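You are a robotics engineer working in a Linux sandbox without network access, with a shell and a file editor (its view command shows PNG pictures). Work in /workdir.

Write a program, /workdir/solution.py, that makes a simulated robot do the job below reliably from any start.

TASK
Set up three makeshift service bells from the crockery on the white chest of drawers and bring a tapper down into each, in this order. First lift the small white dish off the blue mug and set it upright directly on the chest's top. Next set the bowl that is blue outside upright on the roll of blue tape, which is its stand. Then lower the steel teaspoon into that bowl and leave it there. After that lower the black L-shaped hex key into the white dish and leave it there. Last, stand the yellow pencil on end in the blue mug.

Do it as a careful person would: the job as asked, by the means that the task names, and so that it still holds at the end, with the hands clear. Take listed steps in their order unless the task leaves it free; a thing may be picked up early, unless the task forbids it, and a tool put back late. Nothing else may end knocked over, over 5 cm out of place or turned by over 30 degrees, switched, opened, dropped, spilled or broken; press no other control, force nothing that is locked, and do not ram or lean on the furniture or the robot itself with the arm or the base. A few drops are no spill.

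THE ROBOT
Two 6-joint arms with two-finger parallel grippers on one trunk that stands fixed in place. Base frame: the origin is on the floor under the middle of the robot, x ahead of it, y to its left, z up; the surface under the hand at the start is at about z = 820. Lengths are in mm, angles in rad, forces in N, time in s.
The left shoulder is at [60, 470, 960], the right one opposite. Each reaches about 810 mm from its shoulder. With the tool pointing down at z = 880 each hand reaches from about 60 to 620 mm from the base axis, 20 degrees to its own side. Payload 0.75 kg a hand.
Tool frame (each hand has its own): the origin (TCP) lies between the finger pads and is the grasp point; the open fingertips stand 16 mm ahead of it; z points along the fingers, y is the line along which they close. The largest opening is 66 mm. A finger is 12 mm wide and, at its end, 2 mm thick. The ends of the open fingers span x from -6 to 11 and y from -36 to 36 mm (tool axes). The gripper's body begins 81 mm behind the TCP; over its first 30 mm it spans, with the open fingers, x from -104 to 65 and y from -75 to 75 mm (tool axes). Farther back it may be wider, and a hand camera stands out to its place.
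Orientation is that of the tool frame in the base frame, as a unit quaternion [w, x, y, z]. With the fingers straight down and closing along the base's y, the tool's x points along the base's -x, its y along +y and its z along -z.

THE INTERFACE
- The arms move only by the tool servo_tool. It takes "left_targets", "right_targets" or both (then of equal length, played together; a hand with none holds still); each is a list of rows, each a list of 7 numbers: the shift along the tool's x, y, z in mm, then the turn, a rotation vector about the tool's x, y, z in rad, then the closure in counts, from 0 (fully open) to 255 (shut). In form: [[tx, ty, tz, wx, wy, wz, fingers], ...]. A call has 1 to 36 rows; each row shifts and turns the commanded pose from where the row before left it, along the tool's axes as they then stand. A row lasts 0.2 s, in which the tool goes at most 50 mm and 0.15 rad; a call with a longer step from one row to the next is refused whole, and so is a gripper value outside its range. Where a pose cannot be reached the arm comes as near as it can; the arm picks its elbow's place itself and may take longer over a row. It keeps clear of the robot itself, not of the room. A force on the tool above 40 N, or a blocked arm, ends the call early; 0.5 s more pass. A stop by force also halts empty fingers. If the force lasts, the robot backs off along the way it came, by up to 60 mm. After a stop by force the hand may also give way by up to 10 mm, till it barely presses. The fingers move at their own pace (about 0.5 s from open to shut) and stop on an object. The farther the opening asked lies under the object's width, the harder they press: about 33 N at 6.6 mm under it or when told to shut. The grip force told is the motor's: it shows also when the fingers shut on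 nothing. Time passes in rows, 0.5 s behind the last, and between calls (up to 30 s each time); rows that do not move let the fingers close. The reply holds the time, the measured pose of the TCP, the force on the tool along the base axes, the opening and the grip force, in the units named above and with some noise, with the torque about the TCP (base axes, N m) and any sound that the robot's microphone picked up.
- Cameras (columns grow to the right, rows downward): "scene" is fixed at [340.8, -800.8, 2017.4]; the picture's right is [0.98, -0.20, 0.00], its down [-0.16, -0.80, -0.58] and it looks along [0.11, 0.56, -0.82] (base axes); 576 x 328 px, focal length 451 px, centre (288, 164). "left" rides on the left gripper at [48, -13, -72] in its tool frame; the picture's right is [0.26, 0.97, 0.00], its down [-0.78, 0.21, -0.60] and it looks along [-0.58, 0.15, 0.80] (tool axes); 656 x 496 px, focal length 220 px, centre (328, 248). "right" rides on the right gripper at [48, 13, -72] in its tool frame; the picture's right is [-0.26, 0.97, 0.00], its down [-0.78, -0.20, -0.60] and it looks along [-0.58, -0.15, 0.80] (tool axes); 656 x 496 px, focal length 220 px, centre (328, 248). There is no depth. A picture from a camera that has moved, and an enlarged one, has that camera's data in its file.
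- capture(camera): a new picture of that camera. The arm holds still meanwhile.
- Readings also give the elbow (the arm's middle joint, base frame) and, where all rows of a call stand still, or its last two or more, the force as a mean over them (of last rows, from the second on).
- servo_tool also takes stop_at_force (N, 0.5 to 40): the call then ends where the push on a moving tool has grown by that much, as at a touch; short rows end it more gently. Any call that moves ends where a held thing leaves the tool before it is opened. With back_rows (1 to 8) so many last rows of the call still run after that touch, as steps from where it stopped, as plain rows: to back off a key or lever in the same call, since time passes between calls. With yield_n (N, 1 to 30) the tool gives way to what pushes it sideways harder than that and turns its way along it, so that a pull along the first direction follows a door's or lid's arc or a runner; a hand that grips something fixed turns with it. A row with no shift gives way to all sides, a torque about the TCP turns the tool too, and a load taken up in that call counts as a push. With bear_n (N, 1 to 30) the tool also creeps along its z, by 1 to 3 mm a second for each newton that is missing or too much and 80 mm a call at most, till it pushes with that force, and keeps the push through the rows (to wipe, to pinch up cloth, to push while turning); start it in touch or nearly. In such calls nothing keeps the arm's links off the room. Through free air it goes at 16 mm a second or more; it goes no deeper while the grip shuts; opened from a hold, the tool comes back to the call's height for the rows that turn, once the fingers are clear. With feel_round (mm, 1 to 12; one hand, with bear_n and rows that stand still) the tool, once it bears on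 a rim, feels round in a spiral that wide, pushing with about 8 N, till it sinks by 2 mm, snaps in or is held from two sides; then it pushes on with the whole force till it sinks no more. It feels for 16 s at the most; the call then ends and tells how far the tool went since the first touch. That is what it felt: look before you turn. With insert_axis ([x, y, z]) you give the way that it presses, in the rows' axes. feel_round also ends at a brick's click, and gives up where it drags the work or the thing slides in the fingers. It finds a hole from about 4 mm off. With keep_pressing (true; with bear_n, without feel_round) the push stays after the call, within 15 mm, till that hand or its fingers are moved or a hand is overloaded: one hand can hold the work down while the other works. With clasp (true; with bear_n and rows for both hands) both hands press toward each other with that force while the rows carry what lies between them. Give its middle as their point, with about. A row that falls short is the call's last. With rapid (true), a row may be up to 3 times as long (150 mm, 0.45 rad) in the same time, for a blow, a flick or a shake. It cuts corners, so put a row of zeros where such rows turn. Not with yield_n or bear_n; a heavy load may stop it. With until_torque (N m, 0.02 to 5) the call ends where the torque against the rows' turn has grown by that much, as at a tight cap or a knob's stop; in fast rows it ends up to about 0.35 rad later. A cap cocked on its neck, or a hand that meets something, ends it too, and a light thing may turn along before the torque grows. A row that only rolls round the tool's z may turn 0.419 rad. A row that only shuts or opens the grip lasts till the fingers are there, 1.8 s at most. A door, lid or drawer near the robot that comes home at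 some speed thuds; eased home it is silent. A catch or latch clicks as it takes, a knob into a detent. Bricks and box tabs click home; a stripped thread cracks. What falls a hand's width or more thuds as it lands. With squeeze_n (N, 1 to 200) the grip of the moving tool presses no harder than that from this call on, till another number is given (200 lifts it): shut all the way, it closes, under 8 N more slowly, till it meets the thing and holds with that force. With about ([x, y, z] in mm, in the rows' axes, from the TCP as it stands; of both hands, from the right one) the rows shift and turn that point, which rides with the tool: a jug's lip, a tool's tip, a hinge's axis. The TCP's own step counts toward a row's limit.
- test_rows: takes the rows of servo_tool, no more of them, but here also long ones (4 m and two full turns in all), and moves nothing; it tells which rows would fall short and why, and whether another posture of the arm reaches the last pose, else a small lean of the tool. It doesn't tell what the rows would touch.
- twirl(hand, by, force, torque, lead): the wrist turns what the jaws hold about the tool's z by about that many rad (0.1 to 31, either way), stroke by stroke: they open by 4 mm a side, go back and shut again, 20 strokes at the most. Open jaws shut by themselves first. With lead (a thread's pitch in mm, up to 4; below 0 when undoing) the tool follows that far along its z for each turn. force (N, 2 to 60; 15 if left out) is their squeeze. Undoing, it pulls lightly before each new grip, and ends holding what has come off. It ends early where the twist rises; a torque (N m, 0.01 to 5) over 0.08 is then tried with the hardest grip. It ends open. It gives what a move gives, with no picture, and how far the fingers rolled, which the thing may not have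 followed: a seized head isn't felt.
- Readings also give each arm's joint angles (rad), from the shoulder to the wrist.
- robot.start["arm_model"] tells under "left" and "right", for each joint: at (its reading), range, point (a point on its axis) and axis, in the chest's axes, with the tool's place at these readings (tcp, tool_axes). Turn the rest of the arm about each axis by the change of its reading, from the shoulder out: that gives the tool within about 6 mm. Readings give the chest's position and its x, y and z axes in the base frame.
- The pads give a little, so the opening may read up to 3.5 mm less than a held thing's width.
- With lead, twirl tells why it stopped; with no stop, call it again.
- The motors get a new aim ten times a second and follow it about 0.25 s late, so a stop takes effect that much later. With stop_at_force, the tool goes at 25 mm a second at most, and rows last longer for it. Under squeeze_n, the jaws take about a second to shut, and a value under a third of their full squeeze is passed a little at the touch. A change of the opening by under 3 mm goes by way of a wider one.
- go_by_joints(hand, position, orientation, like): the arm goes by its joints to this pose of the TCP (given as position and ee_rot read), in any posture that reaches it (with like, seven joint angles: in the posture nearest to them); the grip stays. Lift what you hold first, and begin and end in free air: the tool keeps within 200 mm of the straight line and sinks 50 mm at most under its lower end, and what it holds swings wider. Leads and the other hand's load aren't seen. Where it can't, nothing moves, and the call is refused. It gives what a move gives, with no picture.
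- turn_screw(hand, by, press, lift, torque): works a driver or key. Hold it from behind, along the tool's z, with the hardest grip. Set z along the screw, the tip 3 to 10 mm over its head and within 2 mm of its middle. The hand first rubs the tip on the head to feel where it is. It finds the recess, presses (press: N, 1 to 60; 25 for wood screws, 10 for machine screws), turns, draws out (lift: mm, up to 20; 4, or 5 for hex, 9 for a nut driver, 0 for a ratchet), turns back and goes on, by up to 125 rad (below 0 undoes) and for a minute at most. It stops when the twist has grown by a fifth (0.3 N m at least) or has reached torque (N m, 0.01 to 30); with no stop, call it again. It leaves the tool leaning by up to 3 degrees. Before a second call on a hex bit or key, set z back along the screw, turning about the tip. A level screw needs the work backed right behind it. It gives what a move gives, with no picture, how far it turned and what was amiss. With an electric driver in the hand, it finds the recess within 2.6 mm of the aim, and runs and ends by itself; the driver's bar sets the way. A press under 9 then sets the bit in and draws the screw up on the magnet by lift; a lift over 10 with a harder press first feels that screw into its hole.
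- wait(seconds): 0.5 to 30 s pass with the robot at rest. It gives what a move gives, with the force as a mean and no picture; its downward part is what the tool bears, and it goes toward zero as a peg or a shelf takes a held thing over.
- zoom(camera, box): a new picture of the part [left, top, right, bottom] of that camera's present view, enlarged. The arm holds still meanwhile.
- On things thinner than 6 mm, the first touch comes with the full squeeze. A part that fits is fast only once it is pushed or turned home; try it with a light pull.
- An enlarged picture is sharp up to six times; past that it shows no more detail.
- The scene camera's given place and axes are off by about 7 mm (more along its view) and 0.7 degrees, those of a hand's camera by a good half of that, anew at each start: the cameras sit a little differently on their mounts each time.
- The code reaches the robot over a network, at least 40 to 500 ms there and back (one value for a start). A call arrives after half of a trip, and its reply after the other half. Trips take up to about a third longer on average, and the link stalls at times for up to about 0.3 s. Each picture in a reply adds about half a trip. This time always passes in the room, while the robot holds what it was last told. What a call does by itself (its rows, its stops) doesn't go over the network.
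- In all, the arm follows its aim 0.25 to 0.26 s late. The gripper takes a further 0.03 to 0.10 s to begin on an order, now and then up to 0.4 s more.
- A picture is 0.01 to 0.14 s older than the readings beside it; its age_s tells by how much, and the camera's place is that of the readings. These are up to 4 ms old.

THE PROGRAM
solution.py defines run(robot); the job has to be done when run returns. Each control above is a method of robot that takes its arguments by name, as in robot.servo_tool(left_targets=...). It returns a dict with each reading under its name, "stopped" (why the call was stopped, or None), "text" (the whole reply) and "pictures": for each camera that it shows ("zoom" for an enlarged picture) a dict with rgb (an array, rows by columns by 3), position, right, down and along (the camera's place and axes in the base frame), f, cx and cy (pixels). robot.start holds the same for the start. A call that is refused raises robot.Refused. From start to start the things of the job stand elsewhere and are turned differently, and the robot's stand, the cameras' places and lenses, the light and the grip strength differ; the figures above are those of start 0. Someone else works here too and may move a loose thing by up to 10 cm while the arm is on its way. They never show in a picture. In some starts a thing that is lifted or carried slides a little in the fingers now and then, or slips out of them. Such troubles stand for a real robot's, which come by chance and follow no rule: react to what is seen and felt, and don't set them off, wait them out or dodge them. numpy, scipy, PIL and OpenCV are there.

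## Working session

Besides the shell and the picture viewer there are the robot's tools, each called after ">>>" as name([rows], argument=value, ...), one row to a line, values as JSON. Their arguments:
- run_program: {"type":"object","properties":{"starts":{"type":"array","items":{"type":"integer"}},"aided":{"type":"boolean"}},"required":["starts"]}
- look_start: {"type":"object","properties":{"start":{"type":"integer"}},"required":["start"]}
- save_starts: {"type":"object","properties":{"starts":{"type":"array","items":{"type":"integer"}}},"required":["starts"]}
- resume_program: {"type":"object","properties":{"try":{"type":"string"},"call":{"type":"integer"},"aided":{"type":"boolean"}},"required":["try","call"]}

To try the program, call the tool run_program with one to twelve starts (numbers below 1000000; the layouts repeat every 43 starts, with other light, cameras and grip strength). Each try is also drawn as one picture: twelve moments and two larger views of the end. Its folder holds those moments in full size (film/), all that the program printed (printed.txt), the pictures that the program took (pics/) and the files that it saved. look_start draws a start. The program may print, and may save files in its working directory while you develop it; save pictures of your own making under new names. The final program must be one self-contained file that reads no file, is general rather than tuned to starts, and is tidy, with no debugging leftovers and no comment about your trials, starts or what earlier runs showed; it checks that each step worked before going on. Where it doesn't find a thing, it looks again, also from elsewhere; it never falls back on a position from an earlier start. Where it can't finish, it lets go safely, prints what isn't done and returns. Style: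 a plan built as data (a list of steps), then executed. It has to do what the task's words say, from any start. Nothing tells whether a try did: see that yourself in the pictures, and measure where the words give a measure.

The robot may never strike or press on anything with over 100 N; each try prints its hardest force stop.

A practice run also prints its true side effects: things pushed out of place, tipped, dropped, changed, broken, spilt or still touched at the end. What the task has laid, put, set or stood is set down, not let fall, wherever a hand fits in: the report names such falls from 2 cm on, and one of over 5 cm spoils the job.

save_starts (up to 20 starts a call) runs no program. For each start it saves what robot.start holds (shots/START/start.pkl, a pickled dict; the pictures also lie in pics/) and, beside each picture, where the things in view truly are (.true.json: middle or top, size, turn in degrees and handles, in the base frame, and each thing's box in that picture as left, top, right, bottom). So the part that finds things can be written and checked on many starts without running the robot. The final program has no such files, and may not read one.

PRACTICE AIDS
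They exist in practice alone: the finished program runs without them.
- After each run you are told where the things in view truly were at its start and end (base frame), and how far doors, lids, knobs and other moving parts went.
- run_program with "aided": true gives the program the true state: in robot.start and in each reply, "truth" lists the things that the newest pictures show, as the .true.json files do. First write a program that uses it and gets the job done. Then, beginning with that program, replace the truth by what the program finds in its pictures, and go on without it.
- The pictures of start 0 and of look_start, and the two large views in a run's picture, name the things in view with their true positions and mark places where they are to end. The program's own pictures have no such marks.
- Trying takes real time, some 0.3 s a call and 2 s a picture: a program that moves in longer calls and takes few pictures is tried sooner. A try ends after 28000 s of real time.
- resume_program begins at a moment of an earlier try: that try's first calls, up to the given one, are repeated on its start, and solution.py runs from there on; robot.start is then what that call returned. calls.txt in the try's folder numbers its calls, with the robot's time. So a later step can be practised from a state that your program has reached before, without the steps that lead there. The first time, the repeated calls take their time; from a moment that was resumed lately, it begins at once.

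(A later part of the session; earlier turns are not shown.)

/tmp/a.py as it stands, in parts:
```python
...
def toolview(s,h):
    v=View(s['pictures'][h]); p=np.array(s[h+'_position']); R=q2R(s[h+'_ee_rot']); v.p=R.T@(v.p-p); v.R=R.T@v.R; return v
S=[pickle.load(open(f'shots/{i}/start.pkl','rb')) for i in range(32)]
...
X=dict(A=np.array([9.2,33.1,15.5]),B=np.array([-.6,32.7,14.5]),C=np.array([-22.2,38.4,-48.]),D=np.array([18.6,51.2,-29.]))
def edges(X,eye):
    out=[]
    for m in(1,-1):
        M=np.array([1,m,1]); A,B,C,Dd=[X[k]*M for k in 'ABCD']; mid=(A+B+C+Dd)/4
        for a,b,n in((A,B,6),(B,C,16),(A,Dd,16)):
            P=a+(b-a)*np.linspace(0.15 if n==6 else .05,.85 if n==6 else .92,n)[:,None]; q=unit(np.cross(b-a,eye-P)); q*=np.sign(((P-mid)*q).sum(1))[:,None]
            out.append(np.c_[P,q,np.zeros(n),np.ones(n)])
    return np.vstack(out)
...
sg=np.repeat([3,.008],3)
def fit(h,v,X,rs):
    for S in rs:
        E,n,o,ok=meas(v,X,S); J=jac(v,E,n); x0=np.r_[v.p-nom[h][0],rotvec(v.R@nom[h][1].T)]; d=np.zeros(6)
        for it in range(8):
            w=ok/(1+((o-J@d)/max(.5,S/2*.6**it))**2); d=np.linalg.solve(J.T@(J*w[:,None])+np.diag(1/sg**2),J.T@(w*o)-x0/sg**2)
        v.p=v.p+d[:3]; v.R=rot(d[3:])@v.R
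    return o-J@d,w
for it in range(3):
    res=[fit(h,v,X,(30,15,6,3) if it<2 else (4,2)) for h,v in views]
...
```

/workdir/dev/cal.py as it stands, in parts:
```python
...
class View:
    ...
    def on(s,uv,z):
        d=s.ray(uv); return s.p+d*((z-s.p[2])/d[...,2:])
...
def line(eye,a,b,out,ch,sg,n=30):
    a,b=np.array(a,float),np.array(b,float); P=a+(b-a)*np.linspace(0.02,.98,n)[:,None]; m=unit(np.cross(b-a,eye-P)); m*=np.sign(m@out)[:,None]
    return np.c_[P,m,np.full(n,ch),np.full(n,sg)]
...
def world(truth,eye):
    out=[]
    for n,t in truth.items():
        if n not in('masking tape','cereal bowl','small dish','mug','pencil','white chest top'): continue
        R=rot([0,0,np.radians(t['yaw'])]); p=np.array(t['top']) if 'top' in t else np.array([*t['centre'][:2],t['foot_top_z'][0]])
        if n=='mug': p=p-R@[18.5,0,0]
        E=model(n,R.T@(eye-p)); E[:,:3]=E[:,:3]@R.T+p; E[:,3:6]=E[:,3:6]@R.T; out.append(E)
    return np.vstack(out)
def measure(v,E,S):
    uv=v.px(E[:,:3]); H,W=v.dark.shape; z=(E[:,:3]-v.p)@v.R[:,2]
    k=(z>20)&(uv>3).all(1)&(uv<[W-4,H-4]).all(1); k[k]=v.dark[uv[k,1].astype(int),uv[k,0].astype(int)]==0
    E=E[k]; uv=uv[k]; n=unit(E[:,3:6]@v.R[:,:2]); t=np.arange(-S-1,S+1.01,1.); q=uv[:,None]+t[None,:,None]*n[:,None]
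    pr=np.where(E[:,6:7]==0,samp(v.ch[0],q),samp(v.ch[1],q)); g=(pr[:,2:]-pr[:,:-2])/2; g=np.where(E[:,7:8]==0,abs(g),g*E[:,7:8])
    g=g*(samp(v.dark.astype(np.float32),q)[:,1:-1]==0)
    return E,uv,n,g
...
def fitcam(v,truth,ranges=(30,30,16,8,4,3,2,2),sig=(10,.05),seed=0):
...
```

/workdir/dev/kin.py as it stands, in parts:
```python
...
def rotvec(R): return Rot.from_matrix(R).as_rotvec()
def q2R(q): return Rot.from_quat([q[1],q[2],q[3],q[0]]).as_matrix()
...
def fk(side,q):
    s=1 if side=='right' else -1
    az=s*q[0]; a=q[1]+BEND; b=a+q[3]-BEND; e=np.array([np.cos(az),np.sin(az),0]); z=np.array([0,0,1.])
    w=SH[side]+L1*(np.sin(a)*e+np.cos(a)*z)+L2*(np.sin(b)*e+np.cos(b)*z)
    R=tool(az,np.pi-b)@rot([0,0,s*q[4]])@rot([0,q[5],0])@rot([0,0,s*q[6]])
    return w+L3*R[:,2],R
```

>>> run_program(starts=[1,2,3,4,5,6,7,8,9,10,11,12], aided=true)

```text
start 1: the program ran to its end; ended at 15 s after 10 calls; force stops 0; side effects: none; picture: runs/006_start1/film.png
truly, at the start (base frame, mm): small dish middle [528.0, -140.0, 926.0], turned 90.0 degrees; white chest top top [511.0, 100.0, 820.0], turned -90.0 degrees; cereal bowl middle [661.0, -92.0, 854.0], turned 177.0 degrees; masking tape middle [573.0, 277.0, 832.0], turned 88.0 degrees; teaspoon middle [343.0, 93.0, 827.0], turned 100.0 degrees; hex key middle [400.0, 283.0, 822.0], turned -150.0 degrees; pencil middle [297.0, -105.0, 824.0], turned 97.0 degrees; mug middle [528.0, -122.0, 867.0], turned 90.0 degrees; lid middle [528.0, 450.0, 1030.0], turned -110.0 degrees
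truly, at the end (base frame, mm): small dish middle [528.0, -140.0, 926.0], turned 90.0 degrees; white chest top top [511.0, 100.0, 820.0], turned -90.0 degrees; cereal bowl middle [661.0, -92.0, 854.0], turned 177.0 degrees; masking tape middle [573.0, 277.0, 832.0], turned 88.0 degrees; teaspoon middle [343.0, 93.0, 827.0], turned 100.0 degrees; hex key middle [400.0, 283.0, 822.0], turned -150.0 degrees; pencil middle [297.0, -105.0, 824.0], turned 97.0 degrees; mug middle [528.0, -122.0, 867.0], turned 90.0 degrees; lid middle [528.0, 450.0, 1030.0], turned -110.0 degrees; water bottle middle [528.0, 450.0, 926.0], turned -110.0 degrees
3 1.978668637044457

start 2: the program ran to its end; ended at 15 s after 10 calls; force stops 0; side effects: none; picture: runs/006_start2/film.png
truly, at the start (base frame, mm): small dish middle [470.0, -180.0, 926.0], turned 90.0 degrees; white chest top top [511.0, 200.0, 820.0], turned -90.0 degrees; cereal bowl middle [640.0, -123.0, 854.0], turned -162.0 degrees; masking tape middle [549.0, 95.0, 832.0], turned 39.0 degrees; teaspoon middle [354.0, 32.0, 827.0], turned -174.0 degrees; hex key middle [353.0, 119.0, 822.0], turned 9.0 degrees; pencil middle [352.0, -33.0, 824.0], turned 12.0 degrees; mug middle [470.0, -162.0, 867.0], turned 90.0 degrees; lid middle [470.0, 410.0, 1030.0], turned -110.0 degrees; water bottle middle [470.0, 410.0, 926.0], turned -110.0 degrees
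truly, at the end (base frame, mm): small dish middle [470.0, -180.0, 926.0], turned 90.0 degrees; white chest top top [511.0, 200.0, 820.0], turned -90.0 degrees; cereal bowl middle [640.0, -123.0, 854.0], turned -162.0 degrees; masking tape middle [549.0, 95.0, 832.0], turned 39.0 degrees; teaspoon middle [354.0, 32.0, 827.0], turned -174.0 degrees; hex key middle [353.0, 119.0, 822.0], turned 9.0 degrees; pencil middle [352.0, -33.0, 824.0], turned 12.0 degrees; mug middle [470.0, -162.0, 867.0], turned 90.0 degrees; lid middle [470.0, 410.0, 1030.0], turned -110.0 degrees; water bottle middle [470.0, 410.0, 926.0], turned -110.0 degrees
3 2.114034470138051

start 3: the program ran to its end; ended at 15 s after 11 calls; force stops 0; side effects: none; picture: runs/006_start3/film.png
truly, at the start (base frame, mm): small dish middle [556.0, -140.0, 926.0], turned 90.0 degrees; white chest top top [511.0, 100.0, 820.0], turned -90.0 degrees; cereal bowl middle [585.0, 27.0, 854.0], turned 177.0 degrees; masking tape middle [645.0, 302.0, 832.0], turned 32.0 degrees; teaspoon middle [479.0, 191.0, 827.0], turned 26.0 degrees; hex key middle [319.0, 190.0, 822.0], turned -138.0 degrees; pencil middle [452.0, 12.0, 824.0], turned -66.0 degrees; mug middle [556.0, -122.0, 867.0], turned 90.0 degrees; lid middle [556.0, 450.0, 1030.0], turned -110.0 degrees; water bottle middle [556.0, 450.0, 926.0], turned -110.0 degrees
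truly, at the end (base frame, mm): small dish middle [556.0, -140.0, 926.0], turned 90.0 degrees; white chest top top [511.0, 100.0, 820.0], turned -90.0 degrees; cereal bowl middle [585.0, 27.0, 854.0], turned 177.0 degrees; masking tape middle [645.0, 302.0, 832.0], turned 32.0 degrees; teaspoon middle [479.0, 191.0, 827.0], turned 26.0 degrees; hex key middle [319.0, 190.0, 822.0], turned -138.0 degrees; pencil middle [452.0, 12.0, 824.0], turned -66.0 degrees; mug middle [556.0, -122.0, 867.0], turned 90.0 degrees; lid middle [556.0, 450.0, 1030.0], turned -110.0 degrees; water bottle middle [556.0, 450.0, 926.0], turned -110.0 degrees
4 2.4154624100629527

start 4: the program ran to its end; ended at 17 s after 10 calls; force stops 0; side effects: none; picture: runs/006_start4/film.png
truly, at the start (base frame, mm): small dish middle [470.0, -228.0, 926.0], turned 90.0 degrees; white chest top top [511.0, 100.0, 820.0], turned -90.0 degrees; cereal bowl middle [625.0, -103.0, 854.0], turned -81.0 degrees; masking tape middle [471.0, 175.0, 832.0], turned -15.0 degrees; teaspoon middle [468.0, -37.0, 827.0], turned 82.0 degrees; hex key middle [319.0, 114.0, 822.0], turned -131.0 degrees; pencil middle [345.0, -155.0, 824.0], turned -43.0 degrees; mug middle [470.0, -210.0, 867.0], turned 90.0 degrees; lid middle [470.0, 362.0, 1030.0], turned -110.0 degrees; water bottle middle [470.0, 362.0, 926.0], turned -110.0 degrees
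truly, at the end (base frame, mm): small dish middle [470.0, -228.0, 926.0], turned 90.0 degrees; white chest top top [511.0, 100.0, 820.0], turned -90.0 degrees; cereal bowl middle [625.0, -103.0, 854.0], turned -81.0 degrees; masking tape middle [471.0, 175.0, 832.0], turned -15.0 degrees; teaspoon middle [468.0, -37.0, 827.0], turned 82.0 degrees; hex key middle [319.0, 114.0, 822.0], turned -131.0 degrees; pencil middle [345.0, -155.0, 824.0], turned -43.0 degrees; mug middle [470.0, -210.0, 867.0], turned 90.0 degrees; lid middle [470.0, 362.0, 1030.0], turned -110.0 degrees; water bottle middle [470.0, 362.0, 926.0], turned -110.0 degrees
3 2.6302249773154673

start 5: the program ran to its end; ended at 14 s after 11 calls; force stops 0; side effects: none; picture: runs/006_start5/film.png
truly, at the start (base frame, mm): small dish middle [470.0, -211.0, 926.0], turned 90.0 degrees; white chest top top [511.0, 200.0, 820.0], turned -90.0 degrees; cereal bowl middle [641.0, -129.0, 854.0], turned -155.0 degrees; masking tape middle [562.0, 96.0, 832.0], turned 48.0 degrees; teaspoon middle [398.0, -44.0, 827.0], turned -96.0 degrees; hex key middle [340.0, 93.0, 822.0], turned -68.0 degrees; pencil middle [328.0, -176.0, 824.0], turned 85.0 degrees; mug middle [470.0, -193.0, 867.0], turned 90.0 degrees; lid middle [470.0, 379.0, 1030.0], turned -110.0 degrees; water bottle middle [470.0, 379.0, 926.0], turned -110.0 degrees
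truly, at the end (base frame, mm): small dish middle [470.0, -211.0, 926.0], turned 90.0 degrees; white chest top top [511.0, 200.0, 820.0], turned -90.0 degrees; cereal bowl middle [641.0, -129.0, 854.0], turned -155.0 degrees; masking tape middle [562.0, 96.0, 832.0], turned 48.0 degrees; teaspoon middle [398.0, -44.0, 827.0], turned -96.0 degrees; hex key middle [340.0, 93.0, 822.0], turned -68.0 degrees; pencil middle [328.0, -176.0, 824.0], turned 85.0 degrees; mug middle [470.0, -193.0, 867.0], turned 90.0 degrees; lid middle [470.0, 379.0, 1030.0], turned -110.0 degrees; water bottle middle [470.0, 379.0, 926.0], turned -110.0 degrees
4 2.434325523421017

start 6: the program ran to its end; ended at 18 s after 10 calls; force stops 0; side effects: none; picture: runs/006_start6/film.png
truly, at the start (base frame, mm): small dish middle [470.0, -252.0, 926.0], turned 90.0 degrees; white chest top top [511.0, 100.0, 820.0], turned -90.0 degrees; cereal bowl middle [641.0, -123.0, 854.0], turned -15.0 degrees; masking tape middle [492.0, 92.0, 832.0], turned -80.0 degrees; teaspoon middle [345.0, -31.0, 827.0], turned 169.0 degrees; hex key middle [328.0, 186.0, 822.0], turned -57.0 degrees; pencil middle [344.0, -219.0, 824.0], turned -42.0 degrees; mug middle [470.0, -234.0, 867.0], turned 90.0 degrees; lid middle [470.0, 338.0, 1030.0], turned -110.0 degrees; water bottle middle [470.0, 338.0, 926.0], turned -110.0 degrees
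truly, at the end (base frame, mm): small dish middle [470.0, -252.0, 926.0], turned 90.0 degrees; white chest top top [511.0, 100.0, 820.0], turned -90.0 degrees; cereal bowl middle [641.0, -123.0, 854.0], turned -15.0 degrees; masking tape middle [492.0, 92.0, 832.0], turned -80.0 degrees; teaspoon middle [345.0, -31.0, 827.0], turned 169.0 degrees; hex key middle [328.0, 186.0, 822.0], turned -57.0 degrees; pencil middle [344.0, -219.0, 824.0], turned -42.0 degrees; mug middle [470.0, -234.0, 867.0], turned 90.0 degrees; lid middle [470.0, 338.0, 1030.0], turned -110.0 degrees; water bottle middle [470.0, 338.0, 926.0], turned -110.0 degrees
3 2.338046456783531

start 7: the program ran to its end; ended at 18 s after 11 calls; force stops 0; side effects: none; picture: runs/006_start7/film.png
truly, at the start (base frame, mm): small dish middle [590.0, -40.0, 926.0], turned 90.0 degrees; white chest top top [511.0, 200.0, 820.0], turned -90.0 degrees; cereal bowl middle [650.0, 110.0, 854.0], turned 90.0 degrees; masking tape middle [631.0, 390.0, 832.0], turned -126.0 degrees; teaspoon middle [361.0, 185.0, 827.0], turned -163.0 degrees; hex key middle [360.0, 297.0, 822.0], turned -67.0 degrees; pencil middle [504.0, -32.0, 824.0], turned 87.0 degrees; mug middle [590.0, -22.0, 867.0], turned 90.0 degrees
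truly, at the end (base frame, mm): small dish middle [590.0, -40.0, 926.0], turned 90.0 degrees; white chest top top [511.0, 200.0, 820.0], turned -90.0 degrees; cereal bowl middle [650.0, 110.0, 854.0], turned 90.0 degrees; masking tape middle [631.0, 390.0, 832.0], turned -126.0 degrees; teaspoon middle [361.0, 185.0, 827.0], turned -163.0 degrees; hex key middle [360.0, 297.0, 822.0], turned -67.0 degrees; pencil middle [504.0, -32.0, 824.0], turned 87.0 degrees; mug middle [590.0, -22.0, 867.0], turned 90.0 degrees
4 3.2069828190504155

start 8: the program ran to its end; ended at 16 s after 11 calls; force stops 0; side effects: none; picture: runs/006_start8/film.png
truly, at the start (base frame, mm): small dish middle [520.0, -317.0, 926.0], turned 90.0 degrees; white chest top top [561.0, 100.0, 820.0], turned -90.0 degrees; cereal bowl middle [655.0, -173.0, 854.0], turned 173.0 degrees; masking tape middle [541.0, 102.0, 832.0], turned -29.0 degrees; teaspoon middle [397.0, -83.0, 827.0], turned 12.0 degrees; hex key middle [425.0, -21.0, 822.0], turned 4.0 degrees; pencil middle [401.0, -272.0, 824.0], turned -61.0 degrees; mug middle [520.0, -299.0, 867.0], turned 90.0 degrees; lid middle [520.0, 273.0, 1030.0], turned -110.0 degrees; water bottle middle [520.0, 273.0, 926.0], turned -110.0 degrees
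truly, at the end (base frame, mm): small dish middle [520.0, -317.0, 926.0], turned 90.0 degrees; white chest top top [561.0, 100.0, 820.0], turned -90.0 degrees; cereal bowl middle [655.0, -173.0, 854.0], turned 173.0 degrees; masking tape middle [541.0, 102.0, 832.0], turned -29.0 degrees; teaspoon middle [397.0, -83.0, 827.0], turned 12.0 degrees; hex key middle [425.0, -21.0, 822.0], turned 4.0 degrees; pencil middle [401.0, -272.0, 824.0], turned -61.0 degrees; mug middle [520.0, -299.0, 867.0], turned 90.0 degrees; lid middle [520.0, 273.0, 1030.0], turned -110.0 degrees; water bottle middle [520.0, 273.0, 926.0], turned -110.0 degrees
4 2.968952324097681

start 9: the program ran to its end; ended at 15 s after 10 calls; force stops 0; side effects: none; picture: runs/006_start9/film.png
truly, at the start (base frame, mm): small dish middle [470.0, -154.0, 926.0], turned 90.0 degrees; white chest top top [511.0, 150.0, 820.0], turned -90.0 degrees; cereal bowl middle [631.0, -59.0, 854.0], turned 147.0 degrees; masking tape middle [582.0, 196.0, 832.0], turned 96.0 degrees; teaspoon middle [301.0, 140.0, 827.0], turned 89.0 degrees; hex key middle [454.0, 144.0, 822.0], turned -73.0 degrees; pencil middle [384.0, -132.0, 824.0], turned 81.0 degrees; mug middle [470.0, -136.0, 867.0], turned 90.0 degrees; lid middle [470.0, 436.0, 1030.0], turned -110.0 degrees; water bottle middle [470.0, 436.0, 926.0], turned -110.0 degrees
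truly, at the end (base frame, mm): small dish middle [470.0, -154.0, 926.0], turned 90.0 degrees; white chest top top [511.0, 150.0, 820.0], turned -90.0 degrees; cereal bowl middle [631.0, -59.0, 854.0], turned 147.0 degrees; masking tape middle [582.0, 196.0, 832.0], turned 96.0 degrees; teaspoon middle [301.0, 140.0, 827.0], turned 89.0 degrees; hex key middle [454.0, 144.0, 822.0], turned -73.0 degrees; pencil middle [384.0, -132.0, 824.0], turned 81.0 degrees; mug middle [470.0, -136.0, 867.0], turned 90.0 degrees; lid middle [470.0, 436.0, 1030.0], turned -110.0 degrees; water bottle middle [470.0, 436.0, 926.0], turned -110.0 degrees
3 2.0403539598418625

start 10: the program ran to its end; ended at 21 s after 11 calls; force stops 0; side effects: none; picture: runs/006_start10/film.png
truly, at the start (base frame, mm): small dish middle [564.0, -40.0, 926.0], turned 90.0 degrees; white chest top top [511.0, 200.0, 820.0], turned -90.0 degrees; cereal bowl middle [624.0, 110.0, 854.0], turned 90.0 degrees; masking tape middle [670.0, 377.0, 832.0], turned -178.0 degrees; teaspoon middle [366.0, 266.0, 827.0], turned -82.0 degrees; hex key middle [563.0, 280.0, 822.0], turned 75.0 degrees; pencil middle [396.0, 100.0, 824.0], turned -25.0 degrees; mug middle [564.0, -22.0, 867.0], turned 90.0 degrees
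truly, at the end (base frame, mm): small dish middle [564.0, -40.0, 926.0], turned 90.0 degrees; white chest top top [511.0, 200.0, 820.0], turned -90.0 degrees; cereal bowl middle [624.0, 110.0, 854.0], turned 90.0 degrees; masking tape middle [670.0, 377.0, 832.0], turned -178.0 degrees; teaspoon middle [366.0, 266.0, 827.0], turned -82.0 degrees; hex key middle [563.0, 280.0, 822.0], turned 75.0 degrees; pencil middle [396.0, 100.0, 824.0], turned -25.0 degrees; mug middle [564.0, -22.0, 867.0], turned 90.0 degrees
4 2.7602585428971254

start 11: the program ran to its end; ended at 20 s after 12 calls; force stops 0; side effects: none; picture: runs/006_start11/film.png
truly, at the start (base frame, mm): small dish middle [544.0, -90.0, 926.0], turned 90.0 degrees; white chest top top [511.0, 150.0, 820.0], turned -90.0 degrees; cereal bowl middle [604.0, 60.0, 854.0], turned 90.0 degrees; masking tape middle [627.0, 236.0, 832.0], turned 19.0 degrees; teaspoon middle [355.0, 137.0, 827.0], turned -81.0 degrees; hex key middle [461.0, 249.0, 822.0], turned 152.0 degrees; pencil middle [444.0, 38.0, 824.0], turned -91.0 degrees; mug middle [544.0, -72.0, 867.0], turned 90.0 degrees; lid middle [544.0, 500.0, 1030.0], turned -110.0 degrees
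truly, at the end (base frame, mm): small dish middle [544.0, -90.0, 926.0], turned 90.0 degrees; white chest top top [511.0, 150.0, 820.0], turned -90.0 degrees; cereal bowl middle [604.0, 60.0, 854.0], turned 90.0 degrees; masking tape middle [627.0, 236.0, 832.0], turned 19.0 degrees; teaspoon middle [355.0, 137.0, 827.0], turned -81.0 degrees; hex key middle [461.0, 249.0, 822.0], turned 152.0 degrees; pencil middle [444.0, 38.0, 824.0], turned -91.0 degrees; mug middle [544.0, -72.0, 867.0], turned 90.0 degrees; lid middle [544.0, 500.0, 1030.0], turned -110.0 degrees
5 2.4570891656451037

start 12: the program ran to its end; ended at 17 s after 10 calls; force stops 0; side effects: none; picture: runs/006_start12/film.png
truly, at the start (base frame, mm): small dish middle [470.0, -207.0, 926.0], turned 90.0 degrees; white chest top top [511.0, 200.0, 820.0], turned -90.0 degrees; cereal bowl middle [645.0, -74.0, 854.0], turned 172.0 degrees; masking tape middle [524.0, 223.0, 832.0], turned -108.0 degrees; teaspoon middle [312.0, 117.0, 827.0], turned -105.0 degrees; hex key middle [389.0, 219.0, 822.0], turned 76.0 degrees; pencil middle [352.0, -177.0, 824.0], turned -113.0 degrees; mug middle [470.0, -189.0, 867.0], turned 90.0 degrees; lid middle [470.0, 383.0, 1030.0], turned -110.0 degrees; water bottle middle [470.0, 383.0, 926.0], turned -110.0 degrees
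truly, at the end (base frame, mm): small dish middle [470.0, -207.0, 926.0], turned 90.0 degrees; white chest top top [511.0, 200.0, 820.0], turned -90.0 degrees; cereal bowl middle [645.0, -74.0, 854.0], turned 172.0 degrees; masking tape middle [524.0, 223.0, 832.0], turned -108.0 degrees; teaspoon middle [312.0, 117.0, 827.0], turned -105.0 degrees; hex key middle [389.0, 219.0, 822.0], turned 76.0 degrees; pencil middle [352.0, -177.0, 824.0], turned -113.0 degrees; mug middle [470.0, -189.0, 867.0], turned 90.0 degrees; lid middle [470.0, 383.0, 1030.0], turned -110.0 degrees; water bottle middle [470.0, 383.0, 926.0], turned -110.0 degrees
3 2.016726339666436
```

```bash
cd /workdir; cat > /tmp/c.py <<'E'
import sys; sys.path.insert(0,'dev'); from mos import *; from cal import *
import cal
from scipy.optimize import least_squares
src=open('/tmp/a.py').read()
exec(src[src.index('def edges'):src.index('views=[')])
X=dict(A=np.array([9.3,33,15.5]),B=np.array([-.45,32.55,14.5]),C=np.array([-21.9,38.2,-48.1]),D=np.array([18.6,50.9,-28.7]))
s=pickle.load(open('shots/0/start.pkl','rb')); nom={}; sg=np.repeat([3.3,.005],3); mount={}
exec(src[src.index('def fit('):src.index('for it in range(3)')])
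for h,k in (('right',1),('left',-1)):
    R0=np.array([[-0.2563*k, 0.9666, 0.0], [-0.7757, -0.2055*k, -0.5967], [-0.5767, -0.153*k, 0.8025]]).T; u,_,vt=np.linalg.svd(R0); nom[h]=(np.array([48.4,12.9*k,-72.4]),u@vt)
    v=View(s['pictures'][h]); v.p,v.R=nom[h]; fit(h,v,X,(30,15,6,3,2)); mount[h]=(v.p,v.R)
obs={'left':[],'right':[]}; ed=[]
for run in ('004','005'):
  L=pickle.load(open(f'runs/{run}_start0/log.pkl','rb'))
  for i,l in enumerate(L):
    if l['cam']=='scene' or l['pic']['f']>221 or (run,i) in (('005',9),('005',25),('005',27),('005',30)): continue
    best=None
    for seed in range(3):
        v=View(l['pic']); r=fitcam(v,l['truth'],seed=seed)
        if best is None or r[0]*r[1]>best[1][0]*best[1][1]: best=v,r
    v=best[0]; h=l['cam']; T=dict(l['truth']); T.pop('white chest top'); import copy; w=copy.copy(v)
    if len(measure(w,world(T,w.p),2)[0])>150:
        r=fitcam(w,T,ranges=(4,3,2,2),sig=(5,.02)); o=[]
        for a,b,out in (((292,-344),(292,544),(-1,0)),((730,-344),(730,544),(1,0)),((292,-344),(730,-344),(0,-1)),((292,544),(730,544),(0,1))):
            try: E=line(w.p,[*a,820],[*b,820],np.array([*out,0]),0,0,60); E,uv,n,g=measure(w,E,10)
            except Exception: E=[]
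            if len(E)<8: o.append(np.nan); continue
            Q=w.on(uv+n*(g.argmax(1)-10)[:,None],820); o.append(np.median((Q-E[:,:3])[:,:2]@out))
        ed.append(o); v=w
    R=v.R@mount[h][1].T; p=v.p-R@mount[h][0]; q=np.array(l['read'][h+'_joint angles']); obs[h].append((q,p,R,np.array(l['read'][h+'_position']),q2R(l['read'][h+'_ee_rot'])))
print(np.array(ed)); print(np.nanmedian(ed,0))
pickle.dump(obs,open('/tmp/obs.pkl','wb'))
for h in obs:
    def f(x):
        out=[]
        for q,p,R,pr,Rr in obs[h]:
            a,A=fk(h,q+np.insert(x,2,0)); b,B=fk(h,q); out.append(np.r_[p-(pr+a-b),np.degrees(rotvec(R@(A@B.T@Rr).T))*3])
        return np.array(out)
    r=least_squares(lambda x:f(x).ravel(),np.zeros(6),loss='soft_l1',f_scale=3); print(h,np.degrees(r.x))
    for o,e in zip(obs[h],f(r.x)): print(o[0][[0,1,3,4,5,6]],'raw',o[1]-o[3],np.degrees(rotvec(o[2]@o[4].T)),'res',e[:3],e[3:]/3)
E
python3 /tmp/c.py
```

```text
[[ 7.2  4.4 10.3  nan]
 [ 5.4 -0.   1.5  nan]
 [10.   4.6  nan -0. ]
 [ 4.5  2.   nan -0. ]
 [ 6.8  2.9  nan  4. ]
 [ 7.8  2.5  4.   4. ]
 [ nan  5.3  nan  6.1]
 [ nan  3.4  3.4  4.9]
 [ 7.7 -1.8  6.7  nan]
 [ 4.3  3.   nan  5.7]
 [ nan  2.4 -9.9  nan]
 [ nan  1.7 -0.   nan]
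 [ nan  2.2 -6.1  nan]
 [ 6.3 -4.  -0.   nan]
 [ 6.5 -4.1  9.   nan]
 [ nan  1.9  nan -0. ]
 [ nan -0.   nan  nan]
 [ nan  4.7 -3.1  nan]
 [10.4 -5.1 -0.   nan]
 [ 9.3  0.   6.9  nan]]
[7.  2.1 1.5 4. ]
left [-1.1 -0.5  0.4  3.1 -0.7  0.8]
[ 0.5  0.1  1.4 -0.   1.3  0. ] raw [2.7 0.2 4.2] [-3.3  1.5  1.4] res [3.6 2.4 1.9] [-0.   0.5 -0.3]
[ 0.5  0.1  1.4 -0.   1.3 -1.2] raw [2.6 1.5 4.4] [-3.5  1.1  1.4] res [3.5 3.6 2.1] [-0.2  0.2 -0.4]
[ 0.5  0.1  1.4 -0.   1.3  1.2] raw [-0.2 -0.2  1.7] [-3.6  0.9  1.5] res [ 0.7  2.  -0.6] [-0.3 -0.  -0.2]
[ 0.5  0.4  1.3 -0.   0.9  0. ] raw [0.7 0.6 1.8] [-3.2  0.6  2.3] res [-0.4 -0.6 -1.6] [ 0.3 -0.2  0.1]
[ 0.5  0.4  1.3 -0.   0.9 -1.5] raw [1.2 2.1 3.3] [-3.6  0.8  2.1] res [ 0.1  0.9 -0.1] [-0.2 -0.1 -0.1]
[ 0.5  0.3  1.7 -0.   0.3  0.1] raw [2.6 7.4 3.8] [-3.7  0.6  2.4] res [-0.4  0.7  0.1] [-0.3 -0.2 -0.5]
[ 0.6  0.3  1.6 -0.   1.1  0. ] raw [-1.3 -5.1  0.1] [-2.6  0.8  3.7] res [-1.1 -3.4 -2.1] [ 0.3 -0.3  0.7]
[ 0.6  0.3  1.6 -0.   1.1 -1. ] raw [-1.4 -1.6  3.1] [-2.7  0.9  2.9] res [-1.2  0.2  0.9] [ 0.2 -0.2 -0. ]
[ 0.6  0.3  1.6 -0.   1.1  1. ] raw [ 1.2 -1.4 -1.1] [-3.8  0.6  3.3] res [ 1.4  0.3 -3.3] [-0.9 -0.6  0.3]
[ 0.6  0.5  1.6  0.   0.5 -0. ] raw [2.6 1.9 3.2] [-2.7  1.2  3.6] res [-0.9 -1.6 -0.4] [0.3 0.2 0.2]
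[ 0.3  0.5  1.6  0.   0.6 -0. ] raw [2.2 6.4 2.6] [-3.1  0.4  1.5] res [ 0.   3.5 -1. ] [ 0.   0.1 -1.9]
[0.7 0.4 1.6 0.  1.1 0.8] raw [ 0.  -3.4  1.5] [-2.5  1.4  3.5] res [-0.1 -1.6 -0.8] [0.2 0.2 0.2]
[ 0.9  0.4  1.5 -0.   0.9  0.7] raw [-1.5 -0.8  4.5] [-3.   2.3  2.9] res [-3.  -0.9  1.4] [-0.3  0.5 -0.1]
[0.6 0.3 1.7 0.  0.9 0. ] raw [-2.9 -1.6  3.4] [-2.5  1.1  3.6] res [-3.6 -1.   0.8] [0.4 0.1 0.4]
[ 0.9 -0.4  2.1 -0.1  0.6  0.1] raw [-0.   3.1 10.2] [-3.   3.3  1.6] res [-0.8  1.5  8.2] [-0.1  0.8 -0.4]
right [ 0.1 -0.   0.3 -0.6  0.2 -3.5]
[ 0.5 -0.2  1.9 -0.   1.2  0. ] raw [ 7.8  4.3 -5.2] [-1.8 -0.2  3.8] res [ 8.7  6.7 -3.4] [-0.2  0.1  0.2]
[ 0.7  0.3  1.2 -0.   1.4  0. ] raw [-1.2 -0.2  2.5] [-2.2 -0.5  3.7] res [-0.9  2.   4.3] [-0.7  0.   0.2]
[ 0.7  0.3  1.2 -0.   1.4  1.2] raw [ 3.6 -2.1 -2.3] [-1.5 -0.3  3.7] res [ 4.   0.1 -0.4] [0.1 0.4 0.3]
[ 0.7  0.3  1.2 -0.   1.4 -1.2] raw [-0.1 -2.8  3. ] [-1.9 -0.4  3.8] res [ 0.2 -0.6  4.8] [-0.4  0.3  0.3]
[ 0.7  0.3  1.2 -0.   1.4 -3. ] raw [-1.3 -2.2 -6.2] [-1.2 -1.6  3.4] res [-1.  -0.  -4.4] [ 0.3 -1.  -0. ]
[ 0.7  0.3  1.2 -0.   1.4 -3. ] raw [-7.9 -7.6  0.3] [-1.  -3.3  3.2] res [-7.6 -5.4  2. ] [ 0.7 -2.7 -0.2]
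[ 0.7  0.8  0.4  0.   2.2 -3. ] raw [-6.3 -9.1 -5.5] [ 1.4 -1.4  2.4] res [-6.1 -7.5 -4.6] [ 1.8 -1.7 -0.9]
[ 0.7 -0.   1.9 -0.1  0.9 -3. ] raw [ -7.7  -7.3 -17. ] [ 0.9 -2.9  2.5] res [ -6.8  -5.  -15.3] [ 2.7 -2.2 -1.1]
[ 0.7 -0.   1.9 -0.1  0.9 -1.5] raw [ 0.4 -0.1 -2.8] [-1.8 -0.3  3.6] res [ 1.2  2.3 -1. ] [-0.   0.3 -0. ]
[ 0.7  0.2  1.5 -0.1  0.4 -3. ] raw [ 1.2 -0.  -2.3] [-3.6 -1.6  2.1] res [2.  0.8 0.4] [-0.4  0.2  0.1]
[ 0.7  0.2  1.5 -0.2  0.4 -3. ] raw [ 1.7 -0.4 -2. ] [-3.7 -1.4  1.9] res [2.4 0.4 0.7] [-0.4  0.4  0. ]
[ 0.7  0.2  1.5 -0.2  0.4 -0.1] raw [-0.5 -0.9 -5.3] [-3.1 -2.1  2. ] res [ 0.3 -0.1 -2.5] [ 0.2 -0.3  0.1]
[ 0.7 -0.   2.   0.   0.7 -0. ] raw [-3.3 -2.2  0.2] [-2.5 -0.8  3.1] res [-2.2 -0.2  2.3] [-0.4  0.3 -0.3]
[ 0.8  0.5  1.  -0.   1.1  0. ] raw [ 2.1  0.4 -2.1] [-2.4 -1.1  3.2] res [2.5 2.1 0.2] [-0.2  0.2  0.2]
[0.9 0.3 1.4 0.  1.5 1.6] raw [-1.7 -3.9  1. ] [-1.  -0.2  4. ] res [-1.7 -1.3  2.3] [-0.2 -0.   0.3]
```

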